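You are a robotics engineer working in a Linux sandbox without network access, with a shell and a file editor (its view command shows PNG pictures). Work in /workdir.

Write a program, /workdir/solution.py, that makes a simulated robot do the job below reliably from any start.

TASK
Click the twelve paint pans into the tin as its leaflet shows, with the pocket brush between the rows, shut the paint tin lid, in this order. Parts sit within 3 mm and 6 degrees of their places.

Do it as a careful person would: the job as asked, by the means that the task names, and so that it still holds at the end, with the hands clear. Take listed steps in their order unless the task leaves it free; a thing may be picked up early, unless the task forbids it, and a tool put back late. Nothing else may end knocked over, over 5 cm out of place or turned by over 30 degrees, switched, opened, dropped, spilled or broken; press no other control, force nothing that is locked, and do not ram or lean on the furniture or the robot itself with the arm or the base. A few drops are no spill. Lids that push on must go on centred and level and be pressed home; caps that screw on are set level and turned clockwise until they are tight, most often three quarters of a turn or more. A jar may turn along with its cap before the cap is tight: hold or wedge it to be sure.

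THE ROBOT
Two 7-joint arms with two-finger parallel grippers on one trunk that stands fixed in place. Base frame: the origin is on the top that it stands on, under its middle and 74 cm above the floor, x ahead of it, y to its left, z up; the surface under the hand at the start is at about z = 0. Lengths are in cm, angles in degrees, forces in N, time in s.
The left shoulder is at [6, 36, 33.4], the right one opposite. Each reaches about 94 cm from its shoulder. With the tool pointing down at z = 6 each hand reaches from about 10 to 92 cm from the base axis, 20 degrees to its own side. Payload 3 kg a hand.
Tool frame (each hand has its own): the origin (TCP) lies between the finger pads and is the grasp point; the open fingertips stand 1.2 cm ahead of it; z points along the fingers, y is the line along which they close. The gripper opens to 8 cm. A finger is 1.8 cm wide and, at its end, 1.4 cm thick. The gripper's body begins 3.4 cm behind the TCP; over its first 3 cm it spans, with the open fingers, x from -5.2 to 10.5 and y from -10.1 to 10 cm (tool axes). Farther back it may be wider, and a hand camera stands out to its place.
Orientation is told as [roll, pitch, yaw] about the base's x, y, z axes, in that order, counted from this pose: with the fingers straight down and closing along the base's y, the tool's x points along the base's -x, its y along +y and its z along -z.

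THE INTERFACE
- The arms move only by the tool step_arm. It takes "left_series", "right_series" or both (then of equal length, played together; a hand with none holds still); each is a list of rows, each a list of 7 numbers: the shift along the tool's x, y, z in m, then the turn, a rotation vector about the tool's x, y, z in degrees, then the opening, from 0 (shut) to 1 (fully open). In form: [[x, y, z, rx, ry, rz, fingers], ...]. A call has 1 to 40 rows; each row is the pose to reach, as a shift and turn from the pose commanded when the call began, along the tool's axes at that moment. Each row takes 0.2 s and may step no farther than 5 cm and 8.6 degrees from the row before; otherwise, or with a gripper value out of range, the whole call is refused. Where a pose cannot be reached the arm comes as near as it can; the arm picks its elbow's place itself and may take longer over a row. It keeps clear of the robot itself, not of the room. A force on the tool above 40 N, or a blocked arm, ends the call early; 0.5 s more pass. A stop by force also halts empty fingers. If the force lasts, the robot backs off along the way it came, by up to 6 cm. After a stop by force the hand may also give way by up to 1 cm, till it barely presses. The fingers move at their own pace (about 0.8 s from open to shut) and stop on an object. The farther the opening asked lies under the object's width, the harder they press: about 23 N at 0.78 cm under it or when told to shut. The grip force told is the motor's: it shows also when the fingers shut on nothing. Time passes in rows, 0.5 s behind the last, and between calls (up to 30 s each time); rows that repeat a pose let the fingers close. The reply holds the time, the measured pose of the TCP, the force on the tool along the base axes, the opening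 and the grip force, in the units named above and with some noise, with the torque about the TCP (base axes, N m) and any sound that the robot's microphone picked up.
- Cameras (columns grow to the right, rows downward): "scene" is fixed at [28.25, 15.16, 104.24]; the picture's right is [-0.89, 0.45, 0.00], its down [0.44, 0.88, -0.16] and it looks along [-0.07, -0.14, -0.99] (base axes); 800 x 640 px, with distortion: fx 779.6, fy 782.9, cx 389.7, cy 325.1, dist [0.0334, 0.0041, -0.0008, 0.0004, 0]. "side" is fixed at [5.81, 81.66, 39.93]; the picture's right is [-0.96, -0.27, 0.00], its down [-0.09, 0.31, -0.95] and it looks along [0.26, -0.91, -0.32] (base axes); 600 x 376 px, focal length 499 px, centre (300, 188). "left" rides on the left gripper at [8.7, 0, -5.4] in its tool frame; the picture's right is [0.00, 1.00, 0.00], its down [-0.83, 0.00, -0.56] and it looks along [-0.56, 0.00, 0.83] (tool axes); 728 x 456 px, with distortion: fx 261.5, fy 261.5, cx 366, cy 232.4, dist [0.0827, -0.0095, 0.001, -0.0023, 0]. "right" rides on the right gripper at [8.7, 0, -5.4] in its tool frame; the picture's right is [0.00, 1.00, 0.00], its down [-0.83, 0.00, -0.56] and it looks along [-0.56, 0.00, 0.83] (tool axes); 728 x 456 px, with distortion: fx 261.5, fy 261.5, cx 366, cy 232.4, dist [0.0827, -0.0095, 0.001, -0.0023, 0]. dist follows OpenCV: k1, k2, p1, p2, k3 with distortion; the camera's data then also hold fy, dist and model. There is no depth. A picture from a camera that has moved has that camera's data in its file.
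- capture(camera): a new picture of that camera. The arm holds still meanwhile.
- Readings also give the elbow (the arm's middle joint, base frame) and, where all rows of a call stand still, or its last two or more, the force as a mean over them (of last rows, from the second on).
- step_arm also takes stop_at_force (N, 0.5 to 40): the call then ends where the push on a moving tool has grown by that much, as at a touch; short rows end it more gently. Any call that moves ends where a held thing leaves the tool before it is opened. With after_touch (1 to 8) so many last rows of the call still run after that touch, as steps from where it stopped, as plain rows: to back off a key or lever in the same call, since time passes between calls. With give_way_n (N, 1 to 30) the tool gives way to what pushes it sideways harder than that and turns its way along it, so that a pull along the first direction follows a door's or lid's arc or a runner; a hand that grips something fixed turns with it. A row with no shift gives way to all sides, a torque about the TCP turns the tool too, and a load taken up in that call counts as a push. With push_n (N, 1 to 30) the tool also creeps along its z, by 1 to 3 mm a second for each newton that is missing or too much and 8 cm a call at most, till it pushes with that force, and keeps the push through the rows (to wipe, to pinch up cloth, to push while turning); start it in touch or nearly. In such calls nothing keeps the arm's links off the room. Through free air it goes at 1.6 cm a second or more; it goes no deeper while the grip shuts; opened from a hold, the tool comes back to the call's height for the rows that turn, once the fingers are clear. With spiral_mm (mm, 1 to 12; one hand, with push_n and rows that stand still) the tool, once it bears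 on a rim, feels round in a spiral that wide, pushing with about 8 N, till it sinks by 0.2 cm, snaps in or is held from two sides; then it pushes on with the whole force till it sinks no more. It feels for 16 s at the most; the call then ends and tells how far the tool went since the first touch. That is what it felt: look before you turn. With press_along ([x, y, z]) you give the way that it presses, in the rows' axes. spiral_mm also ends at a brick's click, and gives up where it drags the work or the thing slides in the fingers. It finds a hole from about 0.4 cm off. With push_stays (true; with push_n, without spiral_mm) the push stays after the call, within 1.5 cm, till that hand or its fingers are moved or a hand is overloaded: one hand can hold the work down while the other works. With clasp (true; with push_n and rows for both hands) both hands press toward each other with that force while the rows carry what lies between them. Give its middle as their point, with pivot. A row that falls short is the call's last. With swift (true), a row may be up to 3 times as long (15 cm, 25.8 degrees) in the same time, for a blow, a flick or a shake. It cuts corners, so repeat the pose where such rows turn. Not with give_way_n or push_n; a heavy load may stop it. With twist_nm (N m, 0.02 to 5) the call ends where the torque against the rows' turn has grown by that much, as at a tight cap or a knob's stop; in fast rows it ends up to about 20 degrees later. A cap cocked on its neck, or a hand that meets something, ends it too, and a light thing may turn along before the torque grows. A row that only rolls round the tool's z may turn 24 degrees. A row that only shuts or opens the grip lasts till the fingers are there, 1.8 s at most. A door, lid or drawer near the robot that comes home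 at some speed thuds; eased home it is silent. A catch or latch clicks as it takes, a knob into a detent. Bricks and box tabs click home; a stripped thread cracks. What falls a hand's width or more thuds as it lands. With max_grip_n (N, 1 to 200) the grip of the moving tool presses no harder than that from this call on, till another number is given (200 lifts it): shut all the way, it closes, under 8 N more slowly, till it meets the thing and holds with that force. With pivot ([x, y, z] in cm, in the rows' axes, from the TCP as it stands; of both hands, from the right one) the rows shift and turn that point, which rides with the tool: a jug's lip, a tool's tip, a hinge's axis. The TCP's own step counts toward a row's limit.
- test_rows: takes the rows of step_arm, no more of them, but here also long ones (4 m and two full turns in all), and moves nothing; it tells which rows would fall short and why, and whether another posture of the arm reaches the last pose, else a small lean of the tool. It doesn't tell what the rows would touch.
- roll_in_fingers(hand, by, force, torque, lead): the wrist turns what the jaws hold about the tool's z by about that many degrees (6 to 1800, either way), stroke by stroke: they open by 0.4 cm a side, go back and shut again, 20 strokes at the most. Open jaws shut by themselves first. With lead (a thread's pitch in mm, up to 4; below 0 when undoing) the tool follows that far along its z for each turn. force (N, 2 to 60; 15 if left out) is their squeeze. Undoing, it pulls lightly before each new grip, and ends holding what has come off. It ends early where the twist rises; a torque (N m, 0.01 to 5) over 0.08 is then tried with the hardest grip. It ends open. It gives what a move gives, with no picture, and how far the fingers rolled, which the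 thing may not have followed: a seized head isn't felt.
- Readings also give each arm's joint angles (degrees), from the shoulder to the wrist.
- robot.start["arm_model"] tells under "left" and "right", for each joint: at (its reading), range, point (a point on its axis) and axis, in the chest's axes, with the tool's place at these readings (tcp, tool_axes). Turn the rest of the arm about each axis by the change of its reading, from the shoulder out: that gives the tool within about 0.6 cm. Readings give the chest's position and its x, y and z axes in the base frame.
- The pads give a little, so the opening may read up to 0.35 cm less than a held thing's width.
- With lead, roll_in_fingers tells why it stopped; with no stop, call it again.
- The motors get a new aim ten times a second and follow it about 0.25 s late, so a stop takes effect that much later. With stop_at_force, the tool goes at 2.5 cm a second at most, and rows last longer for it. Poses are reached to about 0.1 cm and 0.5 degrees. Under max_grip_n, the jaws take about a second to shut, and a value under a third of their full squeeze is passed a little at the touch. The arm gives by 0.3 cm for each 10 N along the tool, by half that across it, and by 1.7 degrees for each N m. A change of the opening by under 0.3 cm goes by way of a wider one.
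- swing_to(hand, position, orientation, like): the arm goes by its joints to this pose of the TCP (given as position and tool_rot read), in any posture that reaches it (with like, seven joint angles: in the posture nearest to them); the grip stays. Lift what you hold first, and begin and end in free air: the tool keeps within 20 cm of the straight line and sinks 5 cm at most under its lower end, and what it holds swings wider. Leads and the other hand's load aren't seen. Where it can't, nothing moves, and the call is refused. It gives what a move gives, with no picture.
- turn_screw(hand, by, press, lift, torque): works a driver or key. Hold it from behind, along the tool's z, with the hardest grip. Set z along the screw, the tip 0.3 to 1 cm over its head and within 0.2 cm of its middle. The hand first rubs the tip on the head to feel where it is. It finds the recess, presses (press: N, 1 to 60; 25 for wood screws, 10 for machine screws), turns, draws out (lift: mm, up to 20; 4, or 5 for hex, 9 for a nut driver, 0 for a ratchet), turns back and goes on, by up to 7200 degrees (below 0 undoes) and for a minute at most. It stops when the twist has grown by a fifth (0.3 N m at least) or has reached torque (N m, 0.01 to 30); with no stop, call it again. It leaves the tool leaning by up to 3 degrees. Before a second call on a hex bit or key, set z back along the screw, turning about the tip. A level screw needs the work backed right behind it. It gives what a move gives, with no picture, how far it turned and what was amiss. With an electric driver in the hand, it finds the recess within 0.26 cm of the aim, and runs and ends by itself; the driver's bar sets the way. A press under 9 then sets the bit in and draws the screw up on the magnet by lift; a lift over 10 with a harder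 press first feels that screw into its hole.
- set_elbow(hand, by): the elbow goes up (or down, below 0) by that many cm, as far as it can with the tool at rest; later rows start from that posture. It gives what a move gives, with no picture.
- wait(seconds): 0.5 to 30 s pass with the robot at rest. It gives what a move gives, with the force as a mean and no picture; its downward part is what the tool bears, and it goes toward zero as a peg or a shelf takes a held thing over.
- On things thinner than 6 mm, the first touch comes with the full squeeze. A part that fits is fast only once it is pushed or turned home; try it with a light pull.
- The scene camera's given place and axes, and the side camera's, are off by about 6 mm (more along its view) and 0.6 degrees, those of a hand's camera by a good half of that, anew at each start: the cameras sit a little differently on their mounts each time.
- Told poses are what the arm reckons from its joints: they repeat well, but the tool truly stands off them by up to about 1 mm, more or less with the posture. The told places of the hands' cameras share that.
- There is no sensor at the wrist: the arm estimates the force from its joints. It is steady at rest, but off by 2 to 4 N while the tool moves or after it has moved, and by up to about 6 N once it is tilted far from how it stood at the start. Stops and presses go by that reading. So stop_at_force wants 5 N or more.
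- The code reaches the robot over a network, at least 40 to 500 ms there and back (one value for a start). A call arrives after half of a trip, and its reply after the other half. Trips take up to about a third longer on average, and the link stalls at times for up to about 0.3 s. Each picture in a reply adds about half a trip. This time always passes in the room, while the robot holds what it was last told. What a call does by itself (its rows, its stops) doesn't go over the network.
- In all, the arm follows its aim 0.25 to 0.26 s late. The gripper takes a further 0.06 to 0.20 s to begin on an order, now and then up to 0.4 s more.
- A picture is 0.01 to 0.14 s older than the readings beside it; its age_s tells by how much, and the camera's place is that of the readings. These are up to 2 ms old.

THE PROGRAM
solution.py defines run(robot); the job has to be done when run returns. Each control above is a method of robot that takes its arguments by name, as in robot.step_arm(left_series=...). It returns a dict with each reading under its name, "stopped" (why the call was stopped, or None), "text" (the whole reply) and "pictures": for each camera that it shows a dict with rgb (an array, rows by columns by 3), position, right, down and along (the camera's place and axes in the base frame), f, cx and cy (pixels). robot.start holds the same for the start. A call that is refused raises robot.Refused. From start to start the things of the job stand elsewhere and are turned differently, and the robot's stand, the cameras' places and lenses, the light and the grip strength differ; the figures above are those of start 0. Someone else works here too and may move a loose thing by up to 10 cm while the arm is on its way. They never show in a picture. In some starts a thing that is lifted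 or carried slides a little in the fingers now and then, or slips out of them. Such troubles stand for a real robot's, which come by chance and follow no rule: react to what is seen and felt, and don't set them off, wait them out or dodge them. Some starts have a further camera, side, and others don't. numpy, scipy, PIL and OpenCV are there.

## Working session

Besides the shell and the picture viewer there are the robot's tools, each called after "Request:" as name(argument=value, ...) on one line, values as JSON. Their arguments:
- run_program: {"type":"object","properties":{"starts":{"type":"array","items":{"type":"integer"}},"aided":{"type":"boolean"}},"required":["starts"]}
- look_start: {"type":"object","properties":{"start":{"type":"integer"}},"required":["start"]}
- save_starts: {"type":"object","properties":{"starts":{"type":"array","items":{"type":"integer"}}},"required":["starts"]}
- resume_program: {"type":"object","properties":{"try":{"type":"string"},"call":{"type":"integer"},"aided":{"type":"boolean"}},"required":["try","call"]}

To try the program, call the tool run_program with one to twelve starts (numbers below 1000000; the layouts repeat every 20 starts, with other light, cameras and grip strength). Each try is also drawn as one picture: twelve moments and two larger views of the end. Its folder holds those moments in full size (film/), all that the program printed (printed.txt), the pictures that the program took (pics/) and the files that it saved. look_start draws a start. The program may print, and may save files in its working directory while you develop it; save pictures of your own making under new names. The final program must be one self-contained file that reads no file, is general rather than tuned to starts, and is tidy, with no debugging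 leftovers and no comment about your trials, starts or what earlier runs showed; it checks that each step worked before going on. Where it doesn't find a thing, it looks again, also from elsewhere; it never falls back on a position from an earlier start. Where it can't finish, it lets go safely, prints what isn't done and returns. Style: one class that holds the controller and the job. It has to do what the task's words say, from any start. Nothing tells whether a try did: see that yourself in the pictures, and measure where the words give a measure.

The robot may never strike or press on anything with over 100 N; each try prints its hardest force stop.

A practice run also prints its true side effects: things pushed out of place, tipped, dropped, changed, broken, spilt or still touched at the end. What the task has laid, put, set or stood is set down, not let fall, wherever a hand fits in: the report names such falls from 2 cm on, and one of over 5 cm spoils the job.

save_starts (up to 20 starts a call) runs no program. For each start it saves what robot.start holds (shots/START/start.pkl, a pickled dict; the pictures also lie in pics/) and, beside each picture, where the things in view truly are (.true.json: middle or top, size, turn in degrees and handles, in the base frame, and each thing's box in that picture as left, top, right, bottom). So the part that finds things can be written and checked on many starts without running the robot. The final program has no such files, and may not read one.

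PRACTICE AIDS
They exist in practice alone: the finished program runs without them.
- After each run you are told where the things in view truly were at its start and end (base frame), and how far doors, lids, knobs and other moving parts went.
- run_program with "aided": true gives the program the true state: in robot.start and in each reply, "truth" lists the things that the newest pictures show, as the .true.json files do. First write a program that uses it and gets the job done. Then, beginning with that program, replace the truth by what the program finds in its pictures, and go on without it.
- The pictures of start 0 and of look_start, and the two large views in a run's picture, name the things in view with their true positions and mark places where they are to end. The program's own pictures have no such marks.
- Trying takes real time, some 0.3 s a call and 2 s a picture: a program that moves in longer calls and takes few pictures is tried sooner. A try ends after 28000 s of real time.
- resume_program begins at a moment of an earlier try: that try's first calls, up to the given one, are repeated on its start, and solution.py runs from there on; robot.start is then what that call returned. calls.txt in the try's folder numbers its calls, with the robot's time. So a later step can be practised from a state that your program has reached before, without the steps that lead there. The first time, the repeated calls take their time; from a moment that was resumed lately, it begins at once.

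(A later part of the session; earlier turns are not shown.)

Request:
run_program(starts=[100,101,102,103,104,105,106,107,108,109])

```text
start 100: the program ran to its end; ended at 686 s after 412 calls; force stops 0; side effects: none; picture: runs/039_start100/film.png
truly, at the start (base frame, cm): pocket brush middle [35.5, -18.5, 1.3], turned -90.0 degrees; yellow paint pan middle [28.0, -12.0, 1.4], turned -94.0 degrees; orange paint pan middle [18.9, 19.7, 1.4], turned 147.0 degrees; red paint pan middle [20.6, -25.4, 1.4], turned 36.0 degrees; pink paint pan middle [30.0, 26.3, 1.4], turned -38.0 degrees; purple paint pan middle [20.2, 13.1, 1.4], turned -98.0 degrees; blue paint pan middle [28.0, -18.0, 1.4], turned -88.0 degrees; teal paint pan middle [28.0, 21.0, 1.4], turned -89.0 degrees; green paint pan middle [20.0, -12.0, 1.4], turned -97.0 degrees; beige paint pan middle [28.0, 15.0, 1.4], turned -95.0 degrees; brown paint pan middle [28.0, -24.0, 1.4], turned -82.0 degrees; grey paint pan middle [20.0, -16.4, 1.4], turned 169.0 degrees; black paint pan middle [20.0, 27.0, 1.4], turned -86.0 degrees; paint tin lid middle [35.3, 1.5, 6.3], turned to 125.0 degrees (shut 0.0, open 125.0); paint tin leaflet middle [56.7, 0.1, 13.3], turned -91.0 degrees; paint tin drawing board middle [30.0, 1.5, 0.7], turned -90.0 degrees
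truly, at the end (base frame, cm): pocket brush middle [25.5, 1.5, 1.7], turned -90.0 degrees; yellow paint pan middle [28.4, 7.1, 1.8], turned 90.0 degrees; orange paint pan middle [28.4, 4.8, 1.8], turned 90.0 degrees; red paint pan middle [28.4, 2.6, 1.8], turned 90.0 degrees; pink paint pan middle [28.4, 0.4, 1.8], turned -90.0 degrees; purple paint pan middle [28.4, -1.8, 1.8], turned -90.0 degrees; blue paint pan middle [28.4, -4.0, 1.8], turned -90.0 degrees; teal paint pan middle [22.8, 7.1, 1.8], turned -91.0 degrees; green paint pan middle [22.8, 4.8, 1.8], turned -90.0 degrees; beige paint pan middle [22.8, 2.6, 1.8], turned -90.0 degrees; brown paint pan middle [22.8, 0.4, 1.8], turned -90.0 degrees; grey paint pan middle [22.8, -1.8, 1.8], turned -90.0 degrees; black paint pan middle [22.8, -4.0, 1.8], turned 90.0 degrees; paint tin lid middle [25.5, 1.5, 2.6], turned to -0.0 degrees (shut 0.0, open 125.0)
truly, parts that move: paint tin lid turns from 0 (shut) to 125 (open) degrees: 125 at the start, -0 to 125 on the way, -0 at the end
The tin is filled and shut.

start 101: the program ran to its end; ended at 454 s after 347 calls; force stops 0; side effects: none; picture: runs/039_start101/film.png
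truly, at the start (base frame, cm): pocket brush middle [40.5, -23.5, 1.3], turned -90.0 degrees; yellow paint pan middle [33.0, -17.0, 1.4], turned -94.0 degrees; orange paint pan middle [25.0, 16.0, 1.4], turned -92.0 degrees; red paint pan middle [23.1, -27.2, 1.4], turned -167.0 degrees; pink paint pan middle [32.0, 20.7, 1.4], turned 94.0 degrees; purple paint pan middle [25.0, 10.0, 1.4], turned -98.0 degrees; blue paint pan middle [33.0, -23.0, 1.4], turned -88.0 degrees; teal paint pan middle [33.0, 16.0, 1.4], turned -89.0 degrees; green paint pan middle [25.0, -17.0, 1.4], turned -97.0 degrees; beige paint pan middle [33.0, 10.0, 1.4], turned -95.0 degrees; brown paint pan middle [33.0, -29.0, 1.4], turned -82.0 degrees; grey paint pan middle [25.0, -23.0, 1.4], turned -91.0 degrees; black paint pan middle [25.0, 22.0, 1.4], turned -86.0 degrees; paint tin lid middle [40.3, -3.5, 6.3], turned to 125.0 degrees (shut 0.0, open 125.0); paint tin leaflet middle [63.3, 2.1, 13.3], turned -90.0 degrees; paint tin drawing board middle [35.0, -3.5, 0.7], turned -90.0 degrees
truly, at the end (base frame, cm): pocket brush middle [30.6, -3.5, 1.7], turned -90.0 degrees; yellow paint pan middle [33.4, 2.0, 1.8], turned 90.0 degrees; orange paint pan middle [33.4, -0.2, 1.8], turned -90.0 degrees; red paint pan middle [33.4, -2.4, 1.8], turned -90.0 degrees; pink paint pan middle [33.4, -4.6, 1.8], turned 88.0 degrees; purple paint pan middle [33.4, -6.8, 1.8], turned -90.0 degrees; blue paint pan middle [33.4, -9.1, 1.8], turned -90.0 degrees; teal paint pan middle [27.8, 2.0, 1.8], turned -90.0 degrees; green paint pan middle [27.8, -0.2, 1.8], turned -90.0 degrees; beige paint pan middle [27.8, -2.4, 1.8], turned -90.0 degrees; brown paint pan middle [27.8, -4.6, 1.8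], turned -90.0 degrees; grey paint pan middle [27.8, -6.8, 1.8], turned -90.0 degrees; black paint pan middle [27.8, -9.1, 1.8], turned -90.0 degrees; paint tin lid middle [30.5, -3.5, 2.6], turned to -0.0 degrees (shut 0.0, open 125.0)
truly, parts that move: paint tin lid turns from 0 (shut) to 125 (open) degrees: 125 at the start, -0 to 125 on the way, -0 at the end
The tin is filled and shut.

start 102: the program ran to its end; ended at 545 s after 350 calls; force stops 0; side effects: none; picture: runs/039_start102/film.png
truly, at the start (base frame, cm): pocket brush middle [42.0, -25.1, 1.3], turned -22.0 degrees; yellow paint pan middle [34.8, -16.7, 1.4], turned -179.0 degrees; orange paint pan middle [25.0, 16.0, 1.4], turned -92.0 degrees; red paint pan middle [25.2, -27.8, 1.4], turned 87.0 degrees; pink paint pan middle [33.0, 22.0, 1.4], turned -83.0 degrees; purple paint pan middle [25.7, 8.2, 1.4], turned -154.0 degrees; blue paint pan middle [33.0, -23.0, 1.4], turned -88.0 degrees; teal paint pan middle [33.0, 16.0, 1.4], turned -89.0 degrees; green paint pan middle [25.0, -17.0, 1.4], turned -97.0 degrees; beige paint pan middle [33.0, 10.0, 1.4], turned -95.0 degrees; brown paint pan middle [33.0, -29.0, 1.4], turned -82.0 degrees; grey paint pan middle [25.0, -23.0, 1.4], turned -91.0 degrees; black paint pan middle [25.7, 20.8, 1.4], turned -56.0 degrees; paint tin lid middle [40.3, -3.5, 6.3], turned to 125.0 degrees (shut 0.0, open 125.0); paint tin leaflet middle [62.5, -1.1, 13.3], turned -93.0 degrees; paint tin drawing board middle [35.0, -3.5, 0.7], turned -90.0 degrees
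truly, at the end (base frame, cm): pocket brush middle [30.5, -3.5, 1.7], turned -90.0 degrees; yellow paint pan middle [33.4, 2.0, 1.8], turned -90.0 degrees; orange paint pan middle [33.4, -0.2, 1.8], turned -90.0 degrees; red paint pan middle [33.4, -2.4, 1.8], turned 90.0 degrees; pink paint pan middle [33.4, -4.6, 1.8], turned -90.0 degrees; purple paint pan middle [33.4, -6.9, 1.8], turned -90.0 degrees; blue paint pan middle [33.4, -9.1, 1.8], turned -90.0 degrees; teal paint pan middle [27.8, 2.0, 1.8], turned -90.0 degrees; green paint pan middle [27.8, -0.2, 1.8], turned -90.0 degrees; beige paint pan middle [27.8, -2.4, 1.8], turned -89.0 degrees; brown paint pan middle [27.8, -4.6, 1.8], turned -90.0 degrees; grey paint pan middle [27.8, -6.9, 1.8], turned -90.0 degrees; black paint pan middle [27.8, -9.1, 1.8], turned -90.0 degrees; paint tin lid middle [30.5, -3.5, 2.6], turned to -0.0 degrees (shut 0.0, open 125.0)
truly, parts that move: paint tin lid turns from 0 (shut) to 125 (open) degrees: 125 at the start, -0 to 125 on the way, -0 at the end
The tin is filled and shut.

start 103: the program ran to its end; ended at 544 s after 374 calls; force stops 0; side effects: none; picture: runs/039_start103/film.png
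truly, at the start (base frame, cm): pocket brush middle [35.5, -23.5, 1.3], turned -90.0 degrees; yellow paint pan middle [26.4, -16.3, 1.4], turned 99.0 degrees; orange paint pan middle [20.0, 16.0, 1.4], turned -92.0 degrees; red paint pan middle [19.4, -28.0, 1.4], turned 9.0 degrees; pink paint pan middle [28.0, 22.0, 1.4], turned -83.0 degrees; purple paint pan middle [20.0, 10.0, 1.4], turned -98.0 degrees; blue paint pan middle [28.0, -23.0, 1.4], turned -88.0 degrees; teal paint pan middle [28.0, 16.0, 1.4], turned -89.0 degrees; green paint pan middle [19.5, -15.1, 1.4], turned 31.0 degrees; beige paint pan middle [28.0, 10.0, 1.4], turned -95.0 degrees; brown paint pan middle [28.0, -29.0, 1.4], turned -82.0 degrees; grey paint pan middle [20.0, -23.0, 1.4], turned -91.0 degrees; black paint pan middle [18.4, 23.6, 1.4], turned -133.0 degrees; paint tin lid middle [35.3, -3.5, 6.3], turned to 125.0 degrees (shut 0.0, open 125.0); paint tin leaflet middle [57.7, -2.9, 13.3], turned -91.0 degrees; paint tin drawing board middle [30.0, -3.5, 0.7], turned -90.0 degrees
truly, at the end (base frame, cm): pocket brush middle [25.6, -3.5, 1.7], turned -90.0 degrees; yellow paint pan middle [28.4, 2.0, 1.8], turned 90.0 degrees; orange paint pan middle [28.4, -0.2, 1.8], turned -90.0 degrees; red paint pan middle [28.4, -2.4, 1.8], turned 90.0 degrees; pink paint pan middle [28.4, -4.6, 1.8], turned -89.0 degrees; purple paint pan middle [28.4, -6.8, 1.8], turned -90.0 degrees; blue paint pan middle [28.4, -9.1, 1.8], turned -90.0 degrees; teal paint pan middle [22.8, 2.0, 1.8], turned -90.0 degrees; green paint pan middle [22.8, -0.2, 1.8], turned 91.0 degrees; beige paint pan middle [22.8, -2.4, 1.8], turned -90.0 degrees; brown paint pan middle [22.8, -4.6, 1.8],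 turned -90.0 degrees; grey paint pan middle [22.8, -6.8, 1.8], turned -91.0 degrees; black paint pan middle [22.8, -9.1, 1.8], turned 89.0 degrees; paint tin lid middle [25.5, -3.5, 2.6], turned to -0.0 degrees (shut 0.0, open 125.0)
truly, parts that move: paint tin lid turns from 0 (shut) to 125 (open) degrees: 125 at the start, -0 to 125 on the way, -0 at the end
The tin is filled and shut.

start 104: the program ran to its end; ended at 501 s after 387 calls; force stops 0; side effects: none; picture: runs/039_start104/film.png
truly, at the start (base frame, cm): pocket brush middle [40.5, -23.5, 1.3], turned -90.0 degrees; yellow paint pan middle [32.8, -18.9, 1.4], turned -117.0 degrees; orange paint pan middle [26.9, 14.4, 1.4], turned 23.0 degrees; red paint pan middle [25.0, -29.0, 1.4], turned -85.0 degrees; pink paint pan middle [33.0, 22.0, 1.4], turned -83.0 degrees; purple paint pan middle [25.0, 10.0, 1.4], turned -98.0 degrees; blue paint pan middle [33.0, -23.0, 1.4], turned -88.0 degrees; teal paint pan middle [33.0, 16.0, 1.4], turned -89.0 degrees; green paint pan middle [25.0, -17.0, 1.4], turned -97.0 degrees; beige paint pan middle [33.0, 10.0, 1.4], turned -95.0 degrees; brown paint pan middle [34.5, -30.0, 1.4], turned -138.0 degrees; grey paint pan middle [25.0, -23.0, 1.4], turned -91.0 degrees; black paint pan middle [26.0, 22.9, 1.4], turned 12.0 degrees; paint tin lid middle [40.3, -3.5, 6.3], turned to 125.0 degrees (shut 0.0, open 125.0); paint tin leaflet middle [61.7, 3.3, 13.3], turned -91.0 degrees; paint tin drawing board middle [35.0, -3.5, 0.7], turned -90.0 degrees
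truly, at the end (base frame, cm): pocket brush middle [30.6, -3.6, 1.7], turned -90.0 degrees; yellow paint pan middle [33.4, 2.0, 1.8], turned -91.0 degrees; orange paint pan middle [33.4, -0.2, 1.8], turned -90.0 degrees; red paint pan middle [33.4, -2.4, 1.8], turned -90.0 degrees; pink paint pan middle [33.4, -4.6, 1.8], turned -91.0 degrees; purple paint pan middle [33.4, -6.8, 1.8], turned -90.0 degrees; blue paint pan middle [33.4, -9.1, 1.8], turned -90.0 degrees; teal paint pan middle [27.8, 2.0, 1.8], turned -90.0 degrees; green paint pan middle [27.8, -0.2, 1.8], turned -90.0 degrees; beige paint pan middle [27.8, -2.4, 1.8], turned -90.0 degrees; brown paint pan middle [27.8, -4.6, 1.8], turned -90.0 degrees; grey paint pan middle [27.8, -6.8, 1.8], turned -90.0 degrees; black paint pan middle [27.8, -9.1, 1.8], turned -90.0 degrees; paint tin lid middle [30.5, -3.5, 2.6], turned to -0.0 degrees (shut 0.0, open 125.0); door lever middle [77.2, 71.1, 28.1], turned to -0.0 degrees (shut 0.0, open 40.0)
truly, parts that move: paint tin lid turns from 0 (shut) to 125 (open) degrees: 125 at the start, -0 to 125 on the way, -0 at the end; door lever turns from 0 (shut) to 40 (open) degrees: -0 at the start, -0 to -0 on the way, -0 at the end
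The tin is filled and shut.

start 105: the program ran to its end; ended at 521 s after 381 calls; force stops 0; side effects: none; picture: runs/039_start105/film.png
truly, at the start (base frame, cm): pocket brush middle [35.5, -23.5, 1.3], turned -90.0 degrees; yellow paint pan middle [28.0, -17.0, 1.4], turned -94.0 degrees; orange paint pan middle [20.0, 16.0, 1.4], turned -92.0 degrees; red paint pan middle [20.0, -29.0, 1.4], turned -85.0 degrees; pink paint pan middle [28.0, 22.0, 1.4], turned -83.0 degrees; purple paint pan middle [20.0, 10.0, 1.4], turned -98.0 degrees; blue paint pan middle [28.0, -23.0, 1.4], turned -88.0 degrees; teal paint pan middle [28.0, 16.0, 1.4], turned -89.0 degrees; green paint pan middle [18.0, -15.7, 1.4], turned 84.0 degrees; beige paint pan middle [28.0, 10.0, 1.4], turned -95.0 degrees; brown paint pan middle [28.0, -29.0, 1.4], turned -82.0 degrees; grey paint pan middle [18.2, -24.5, 1.4], turned 18.0 degrees; black paint pan middle [19.1, 22.5, 1.4], turned 105.0 degrees; paint tin lid middle [35.3, -3.5, 6.3], turned to 125.0 degrees (shut 0.0, open 125.0); paint tin leaflet middle [57.0, -1.1, 13.3], turned -92.0 degrees; paint tin drawing board middle [30.0, -3.5, 0.7], turned -90.0 degrees
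truly, at the end (base frame, cm): pocket brush middle [25.5, -3.5, 1.7], turned -90.0 degrees; yellow paint pan middle [28.4, 2.1, 1.8], turned 90.0 degrees; orange paint pan middle [28.4, -0.2, 1.8], turned -90.0 degrees; red paint pan middle [28.4, -2.4, 1.8], turned -90.0 degrees; pink paint pan middle [28.4, -4.6, 1.8], turned -90.0 degrees; purple paint pan middle [28.4, -6.8, 1.8], turned -90.0 degrees; blue paint pan middle [28.4, -9.0, 1.8], turned 90.0 degrees; teal paint pan middle [22.8, 2.0, 1.8], turned -90.0 degrees; green paint pan middle [22.8, -0.2, 1.8], turned 90.0 degrees; beige paint pan middle [22.8, -2.4, 1.8], turned -90.0 degrees; brown paint pan middle [22.8, -4.6, 1.8], turned -90.0 degrees; grey paint pan middle [22.8, -6.8, 1.8], turned 90.0 degrees; black paint pan middle [22.8, -9.1, 1.8], turned 90.0 degrees; paint tin lid middle [25.5, -3.5, 2.6], turned to -0.0 degrees (shut 0.0, open 125.0)
truly, parts that move: paint tin lid turns from 0 (shut) to 125 (open) degrees: 125 at the start, -0 to 125 on the way, -0 at the end
The tin is filled and shut.

start 106: the program ran to its end; ended at 457 s after 343 calls; force stops 0; side effects: none; picture: runs/039_start106/film.png
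truly, at the start (base frame, cm): pocket brush middle [40.5, -18.5, 1.3], turned -90.0 degrees; yellow paint pan middle [33.0, -12.0, 1.4], turned -94.0 degrees; orange paint pan middle [25.7, 19.4, 1.4], turned 150.0 degrees; red paint pan middle [25.5, -25.6, 1.4], turned -99.0 degrees; pink paint pan middle [33.0, 27.0, 1.4], turned -83.0 degrees; purple paint pan middle [25.0, 15.0, 1.4], turned -98.0 degrees; blue paint pan middle [33.0, -18.0, 1.4], turned -88.0 degrees; teal paint pan middle [33.0, 21.0, 1.4], turned -89.0 degrees; green paint pan middle [25.3, -10.6, 1.4], turned 1.0 degrees; beige paint pan middle [33.0, 15.0, 1.4], turned -95.0 degrees; brown paint pan middle [34.4, -25.2, 1.4], turned 18.0 degrees; grey paint pan middle [25.0, -18.0, 1.4], turned -91.0 degrees; black paint pan middle [25.0, 27.0, 1.4], turned -86.0 degrees; paint tin lid middle [40.3, 1.5, 6.3], turned to 125.0 degrees (shut 0.0, open 125.0); paint tin leaflet middle [63.0, 5.7, 13.3], turned -90.0 degrees; paint tin drawing board middle [35.0, 1.5, 0.7], turned -90.0 degrees
truly, at the end (base frame, cm): pocket brush middle [30.6, 1.4, 1.7], turned -90.0 degrees; yellow paint pan middle [33.4, 7.1, 1.8], turned 90.0 degrees; orange paint pan middle [33.4, 4.8, 1.8], turned 90.0 degrees; red paint pan middle [33.4, 2.6, 1.8], turned -90.0 degrees; pink paint pan middle [33.4, 0.4, 1.8], turned -90.0 degrees; purple paint pan middle [33.4, -1.8, 1.8], turned -90.0 degrees; blue paint pan middle [33.4, -4.0, 1.8], turned 90.0 degrees; teal paint pan middle [27.8, 7.1, 1.8], turned -91.0 degrees; green paint pan middle [27.8, 4.8, 1.8], turned 90.0 degrees; beige paint pan middle [27.8, 2.6, 1.8], turned -90.0 degrees; brown paint pan middle [27.8, 0.4, 1.8], turned 90.0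 degrees; grey paint pan middle [27.8, -1.8, 1.8], turned -90.0 degrees; black paint pan middle [27.8, -4.0, 1.8], turned -90.0 degrees; paint tin lid middle [30.5, 1.5, 2.6], turned to -0.0 degrees (shut 0.0, open 125.0); door lever middle [77.2, 76.2, 28.1], turned to -0.0 degrees (shut 0.0, open 40.0)
truly, parts that move: paint tin lid turns from 0 (shut) to 125 (open) degrees: 125 at the start, -0 to 125 on the way, -0 at the end; door lever turns from 0 (shut) to 40 (open) degrees: -0 at the start, -0 to -0 on the way, -0 at the end
The tin is filled and shut.

start 107: the program ran to its end; ended at 529 s after 394 calls; force stops 0; side effects: none; picture: runs/039_start107/film.png
truly, at the start (base frame, cm): pocket brush middle [40.5, -23.5, 1.3], turned -90.0 degrees; yellow paint pan middle [33.0, -17.0, 1.4], turned -94.0 degrees; orange paint pan middle [25.0, 16.0, 1.4], turned -92.0 degrees; red paint pan middle [25.0, -29.0, 1.4], turned -85.0 degrees; pink paint pan middle [33.0, 22.0, 1.4], turned -83.0 degrees; purple paint pan middle [23.4, 8.4, 1.4], turned -142.0 degrees; blue paint pan middle [33.0, -23.0, 1.4], turned -88.0 degrees; teal paint pan middle [33.0, 16.0, 1.4], turned -89.0 degrees; green paint pan middle [25.0, -17.0, 1.4], turned -97.0 degrees; beige paint pan middle [33.0, 10.0, 1.4], turned -95.0 degrees; brown paint pan middle [33.0, -29.0, 1.4], turned -82.0 degrees; grey paint pan middle [25.0, -23.0, 1.4], turned -91.0 degrees; black paint pan middle [25.0, 22.0, 1.4], turned -86.0 degrees; paint tin lid middle [40.3, -3.5, 6.3], turned to 125.0 degrees (shut 0.0, open 125.0); paint tin leaflet middle [61.3, -5.4, 13.3], turned -90.0 degrees; paint tin drawing board middle [35.0, -3.5, 0.7], turned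 -90.0 degrees
truly, at the end (base frame, cm): pocket brush middle [30.6, -3.5, 1.7], turned -90.0 degrees; yellow paint pan middle [33.4, 2.0, 1.8], turned 90.0 degrees; orange paint pan middle [33.4, -0.2, 1.8], turned -90.0 degrees; red paint pan middle [33.4, -2.4, 1.8], turned -90.0 degrees; pink paint pan middle [33.4, -4.6, 1.8], turned -90.0 degrees; purple paint pan middle [33.4, -6.8, 1.8], turned -89.0 degrees; blue paint pan middle [33.4, -9.1, 1.8], turned -90.0 degrees; teal paint pan middle [27.8, 2.0, 1.8], turned -90.0 degrees; green paint pan middle [27.8, -0.2, 1.8], turned 90.0 degrees; beige paint pan middle [27.8, -2.4, 1.8], turned -90.0 degrees; brown paint pan middle [27.8, -4.6, 1.8], turned -89.0 degrees; grey paint pan middle [27.8, -6.8, 1.8], turned -90.0 degrees; black paint pan middle [27.8, -9.1, 1.8], turned -90.0 degrees; paint tin lid middle [30.5, -3.5, 2.6], turned to -0.0 degrees (shut 0.0, open 125.0)
truly, parts that move: paint tin lid turns from 0 (shut) to 125 (open) degrees: 125 at the start, -0 to 125 on the way, -0 at the end
The tin is filled and shut.

start 108: the program ran to its end; ended at 509 s after 347 calls; force stops 0; side effects: none; picture: runs/039_start108/film.png
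truly, at the start (base frame, cm): pocket brush middle [40.5, -28.5, 1.3], turned -90.0 degrees; yellow paint pan middle [33.0, -22.0, 1.4], turned -94.0 degrees; orange paint pan middle [25.0, 11.0, 1.4], turned -92.0 degrees; red paint pan middle [25.0, -34.0, 1.4], turned -85.0 degrees; pink paint pan middle [34.5, 15.5, 1.4], turned -65.0 degrees; purple paint pan middle [26.8, 4.7, 1.4], turned -156.0 degrees; blue paint pan middle [33.0, -28.0, 1.4], turned -88.0 degrees; teal paint pan middle [34.3, 9.7, 1.4], turned 6.0 degrees; green paint pan middle [25.0, -22.0, 1.4], turned -97.0 degrees; beige paint pan middle [33.0, 5.0, 1.4], turned -95.0 degrees; brown paint pan middle [34.9, -35.4, 1.4], turned 156.0 degrees; grey paint pan middle [25.0, -28.0, 1.4], turned -91.0 degrees; black paint pan middle [26.3, 16.8, 1.4], turned -19.0 degrees; paint tin lid middle [40.3, -8.5, 6.3], turned to 125.0 degrees (shut 0.0, open 125.0); paint tin leaflet middle [62.0, -8.5, 13.3], turned -90.0 degrees; paint tin drawing board middle [35.0, -8.5, 0.7], turned -90.0 degrees
truly, at the end (base frame, cm): pocket brush middle [30.6, -8.6, 1.7], turned -90.0 degrees; yellow paint pan middle [33.4, -3.0, 1.8], turned 91.0 degrees; orange paint pan middle [33.4, -5.2, 1.8], turned -90.0 degrees; red paint pan middle [33.4, -7.4, 1.8], turned 90.0 degrees; pink paint pan middle [33.4, -9.6, 1.8], turned -90.0 degrees; purple paint pan middle [33.4, -11.8, 1.8], turned -90.0 degrees; blue paint pan middle [33.4, -14.1, 1.8], turned -90.0 degrees; teal paint pan middle [27.8, -3.0, 1.8], turned 90.0 degrees; green paint pan middle [27.8, -5.2, 1.8], turned -90.0 degrees; beige paint pan middle [27.8, -7.4, 1.8], turned -90.0 degrees; brown paint pan middle [27.8, -9.6, 1.8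], turned -89.0 degrees; grey paint pan middle [27.8, -11.8, 1.8], turned -90.0 degrees; black paint pan middle [27.8, -14.1, 1.8], turned -90.0 degrees; paint tin lid middle [30.5, -8.5, 2.6], turned to -0.0 degrees (shut 0.0, open 125.0); door lever middle [77.2, 66.2, 28.1], turned to -0.0 degrees (shut 0.0, open 40.0)
truly, parts that move: paint tin lid turns from 0 (shut) to 125 (open) degrees: 125 at the start, -0 to 125 on the way, -0 at the end; door lever turns from 0 (shut) to 40 (open) degrees: -0 at the start, -0 to -0 on the way, -0 at the end
The tin is filled and shut.

start 109: the program ran to its end; ended at 550 s after 375 calls; force stops 0; side effects: none; picture: runs/039_start109/film.png
truly, at the start (base frame, cm): pocket brush middle [35.5, -18.5, 1.3], turned -90.0 degrees; yellow paint pan middle [28.0, -12.0, 1.4], turned -94.0 degrees; orange paint pan middle [18.0, 22.6, 1.4], turned 76.0 degrees; red paint pan middle [20.0, -24.0, 1.4], turned -85.0 degrees; pink paint pan middle [28.0, 27.0, 1.4], turned -83.0 degrees; purple paint pan middle [20.0, 15.0, 1.4], turned -98.0 degrees; blue paint pan middle [26.1, -17.5, 1.4], turned 46.0 degrees; teal paint pan middle [28.0, 21.0, 1.4], turned -89.0 degrees; green paint pan middle [20.0, -12.0, 1.4], turned -97.0 degrees; beige paint pan middle [28.0, 15.0, 1.4], turned -95.0 degrees; brown paint pan middle [28.0, -24.0, 1.4], turned -82.0 degrees; grey paint pan middle [20.0, -18.0, 1.4], turned -91.0 degrees; black paint pan middle [20.0, 27.0, 1.4], turned -86.0 degrees; paint tin lid middle [35.3, 1.5, 6.3], turned to 125.0 degrees (shut 0.0, open 125.0); paint tin leaflet middle [57.3, -2.2, 13.3], turned -91.0 degrees; paint tin drawing board middle [30.0, 1.5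, 0.7], turned -90.0 degrees
truly, at the end (base frame, cm): pocket brush middle [25.5, 1.5, 1.7], turned -90.0 degrees; yellow paint pan middle [28.4, 7.1, 1.8], turned 92.0 degrees; orange paint pan middle [28.4, 4.9, 1.8], turned 90.0 degrees; red paint pan middle [28.4, 2.6, 1.8], turned -90.0 degrees; pink paint pan middle [28.4, 0.4, 1.8], turned -90.0 degrees; purple paint pan middle [28.4, -1.8, 1.8], turned -90.0 degrees; blue paint pan middle [28.4, -4.0, 1.8], turned 90.0 degrees; teal paint pan middle [22.8, 7.1, 1.8], turned -90.0 degrees; green paint pan middle [22.8, 4.9, 1.8], turned -90.0 degrees; beige paint pan middle [22.8, 2.6, 1.8], turned -90.0 degrees; brown paint pan middle [22.8, 0.4, 1.8], turned -90.0 degrees; grey paint pan middle [22.8, -1.8, 1.8], turned -90.0 degrees; black paint pan middle [22.8, -4.0, 1.8], turned -90.0 degrees; paint tin lid middle [25.5, 1.5, 2.6], turned to -0.0 degrees (shut 0.0, open 125.0)
truly, parts that move: paint tin lid turns from 0 (shut) to 125 (open) degrees: 125 at the start, -0 to 125 on the way, -0 at the end
The tin is filled and shut.
```

View /workdir/runs/039_start100/film.png

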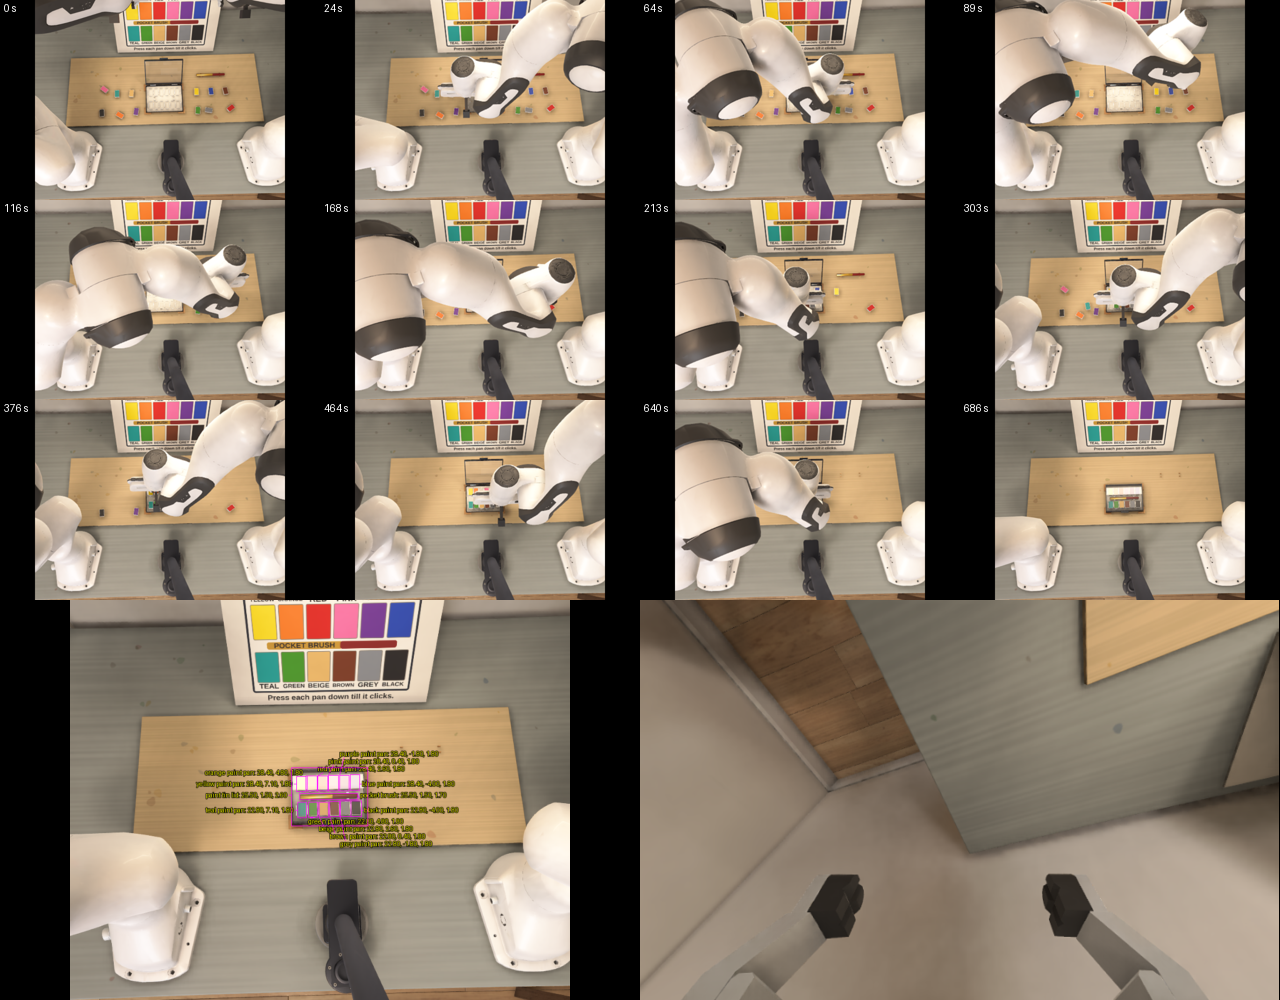

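```bash
cd /workdir && ls runs/039_start100 runs/039_start100/film && ls runs/039_start100/pics | wc -l && ls runs/039_start100/pics | tail -6 && awk '{d=$2-p; p=$2; if (d>7) print $0, d}' runs/039_start100/calls.txt | head -30
```

```text
runs/039_start100:
calls.txt
film
film.png
pics
printed.txt
solution.py

runs/039_start100/film:
00_0s.png
01_24s.png
02_64s.png
03_89s.png
04_116s.png
05_168s.png
06_213s.png
07_303s.png
08_376s.png
09_464s.png
10_640s.png
11_686s.png
136
429_left.json
429_left.png
437_left.json
437_left.png
445_left.json
445_left.png
```

```bash
cd /workdir && cat > dev/mont.py <<'E'
import sys,glob,cv2,numpy as np
ims=[]
for d in sys.argv[1:]:
    f=sorted(glob.glob(d+'/pics/*.png'),key=lambda s:int(s.split('/')[-1].split('_')[0]))[-1]
    im=cv2.imread(f)[90:340,200:530].copy(); cv2.putText(im,d.split('start')[-1],(4,18),0,0.6,(0,0,255),2); ims.append(im)
while len(ims)%4: ims.append(ims[0]*0)
cv2.imwrite('/tmp/a.png',np.vstack([np.hstack(ims[i:i+4]) for i in range(0,len(ims),4)]))
E
python dev/mont.py runs/039_*; ls runs/039_start100/pics | grep png | tail -30 | tr '\n' ' '; sed -n 285,412p runs/039_start100/calls.txt | awk '{printf "%s:%s:%s ", $1,$2,substr($4,1,1)}'
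```

```text
216_right.png 221_right.png 234_right.png 236_right.png 242_right.png 255_right.png 257_right.png 263_right.png 274_right.png 276_right.png 282_right.png 296_right.png 298_right.png 311_right.png 313_right.png 319_right.png 332_right.png 344_right.png 346_right.png 386_left.png 388_left.png 398_left.png 401_left.png 406_left.png 418_left.png 422_left.png 424_left.png 429_left.png 437_left.png 445_left.png 285:473.7:s 286:476.3:s 287:477.4:s 288:478.0:t 289:480.6:s 290:481.0:c 291:482.0:t 292:485.5:s 293:488.1:s 294:490.6:s 295:494.9:s 296:496.5:s 297:497.7:s 298:498.8:s 299:500.1:t 300:503.7:s 301:504.1:c 302:505.9:s 303:506.4:c 304:508.3:s 305:510.2:s 306:512.4:s 307:514.3:s 308:518.8:s 309:520.5:s 310:521.7:s 311:523.2:s 312:528.8:s 313:530.1:s 314:530.5:t 315:531.0:t 316:531.5:t 317:532.0:t 318:533.1:t 319:533.5:t 320:533.9:t 321:534.3:t 322:534.8:t 323:535.2:t 324:535.7:t 325:536.2:t 326:536.6:t 327:537.0:t 328:537.5:t 329:538.0:t 330:538.5:t 331:538.9:t 332:539.3:t 333:539.7:t 334:540.2:t 335:540.6:t 336:541.1:t 337:541.5:t 338:542.0:t 339:547.3:s 340:549.2:s 341:549.7:c 342:551.5:s 343:551.9:c 344:554.1:s 345:556.2:s 346:558.0:s 347:559.7:s 348:564.2:s 349:565.9:s 350:567.0:s 351:567.5:t 352:573.9:s 353:574.4:c 354:576.2:s 355:576.7:c 356:578.6:s 357:580.6:s 358:582.3:s 359:585.6:s 360:586.1:c 361:587.5:s 362:589.0:s 363:590.1:s 364:591.3:s 365:592.8:s 366:593.9:s 367:595.4:s 368:598.0:s 369:599.2:s 370:599.7:t 371:602.0:s 372:602.4:c 373:603.2:t 374:607.5:s 375:608.0:c 376:609.8:s 377:610.2:c 378:612.2:s 379:614.1:s 380:615.9:s 381:620.2:s 382:620.6:c 383:621.9:s 384:623.7:s 385:625.2:s 386:626.3:s 387:627.4:s 388:627.9:t 389:632.4:s 390:632.8:c 391:633.6:t 392:636.8:s 393:640.1:s 394:641.3:s 395:641.8:t 396:644.1:s 397:644.5:c 398:645.3:t 399:645.7:t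 400:650.1:s 401:652.6:s 402:659.4:s 403:664.3:s 404:665.9:s 405:666.3:t 406:671.2:s 407:675.3:s 408:676.5:s 409:677.8:s 410:682.9:s 411:684.0:s 412:686.3:s 
```

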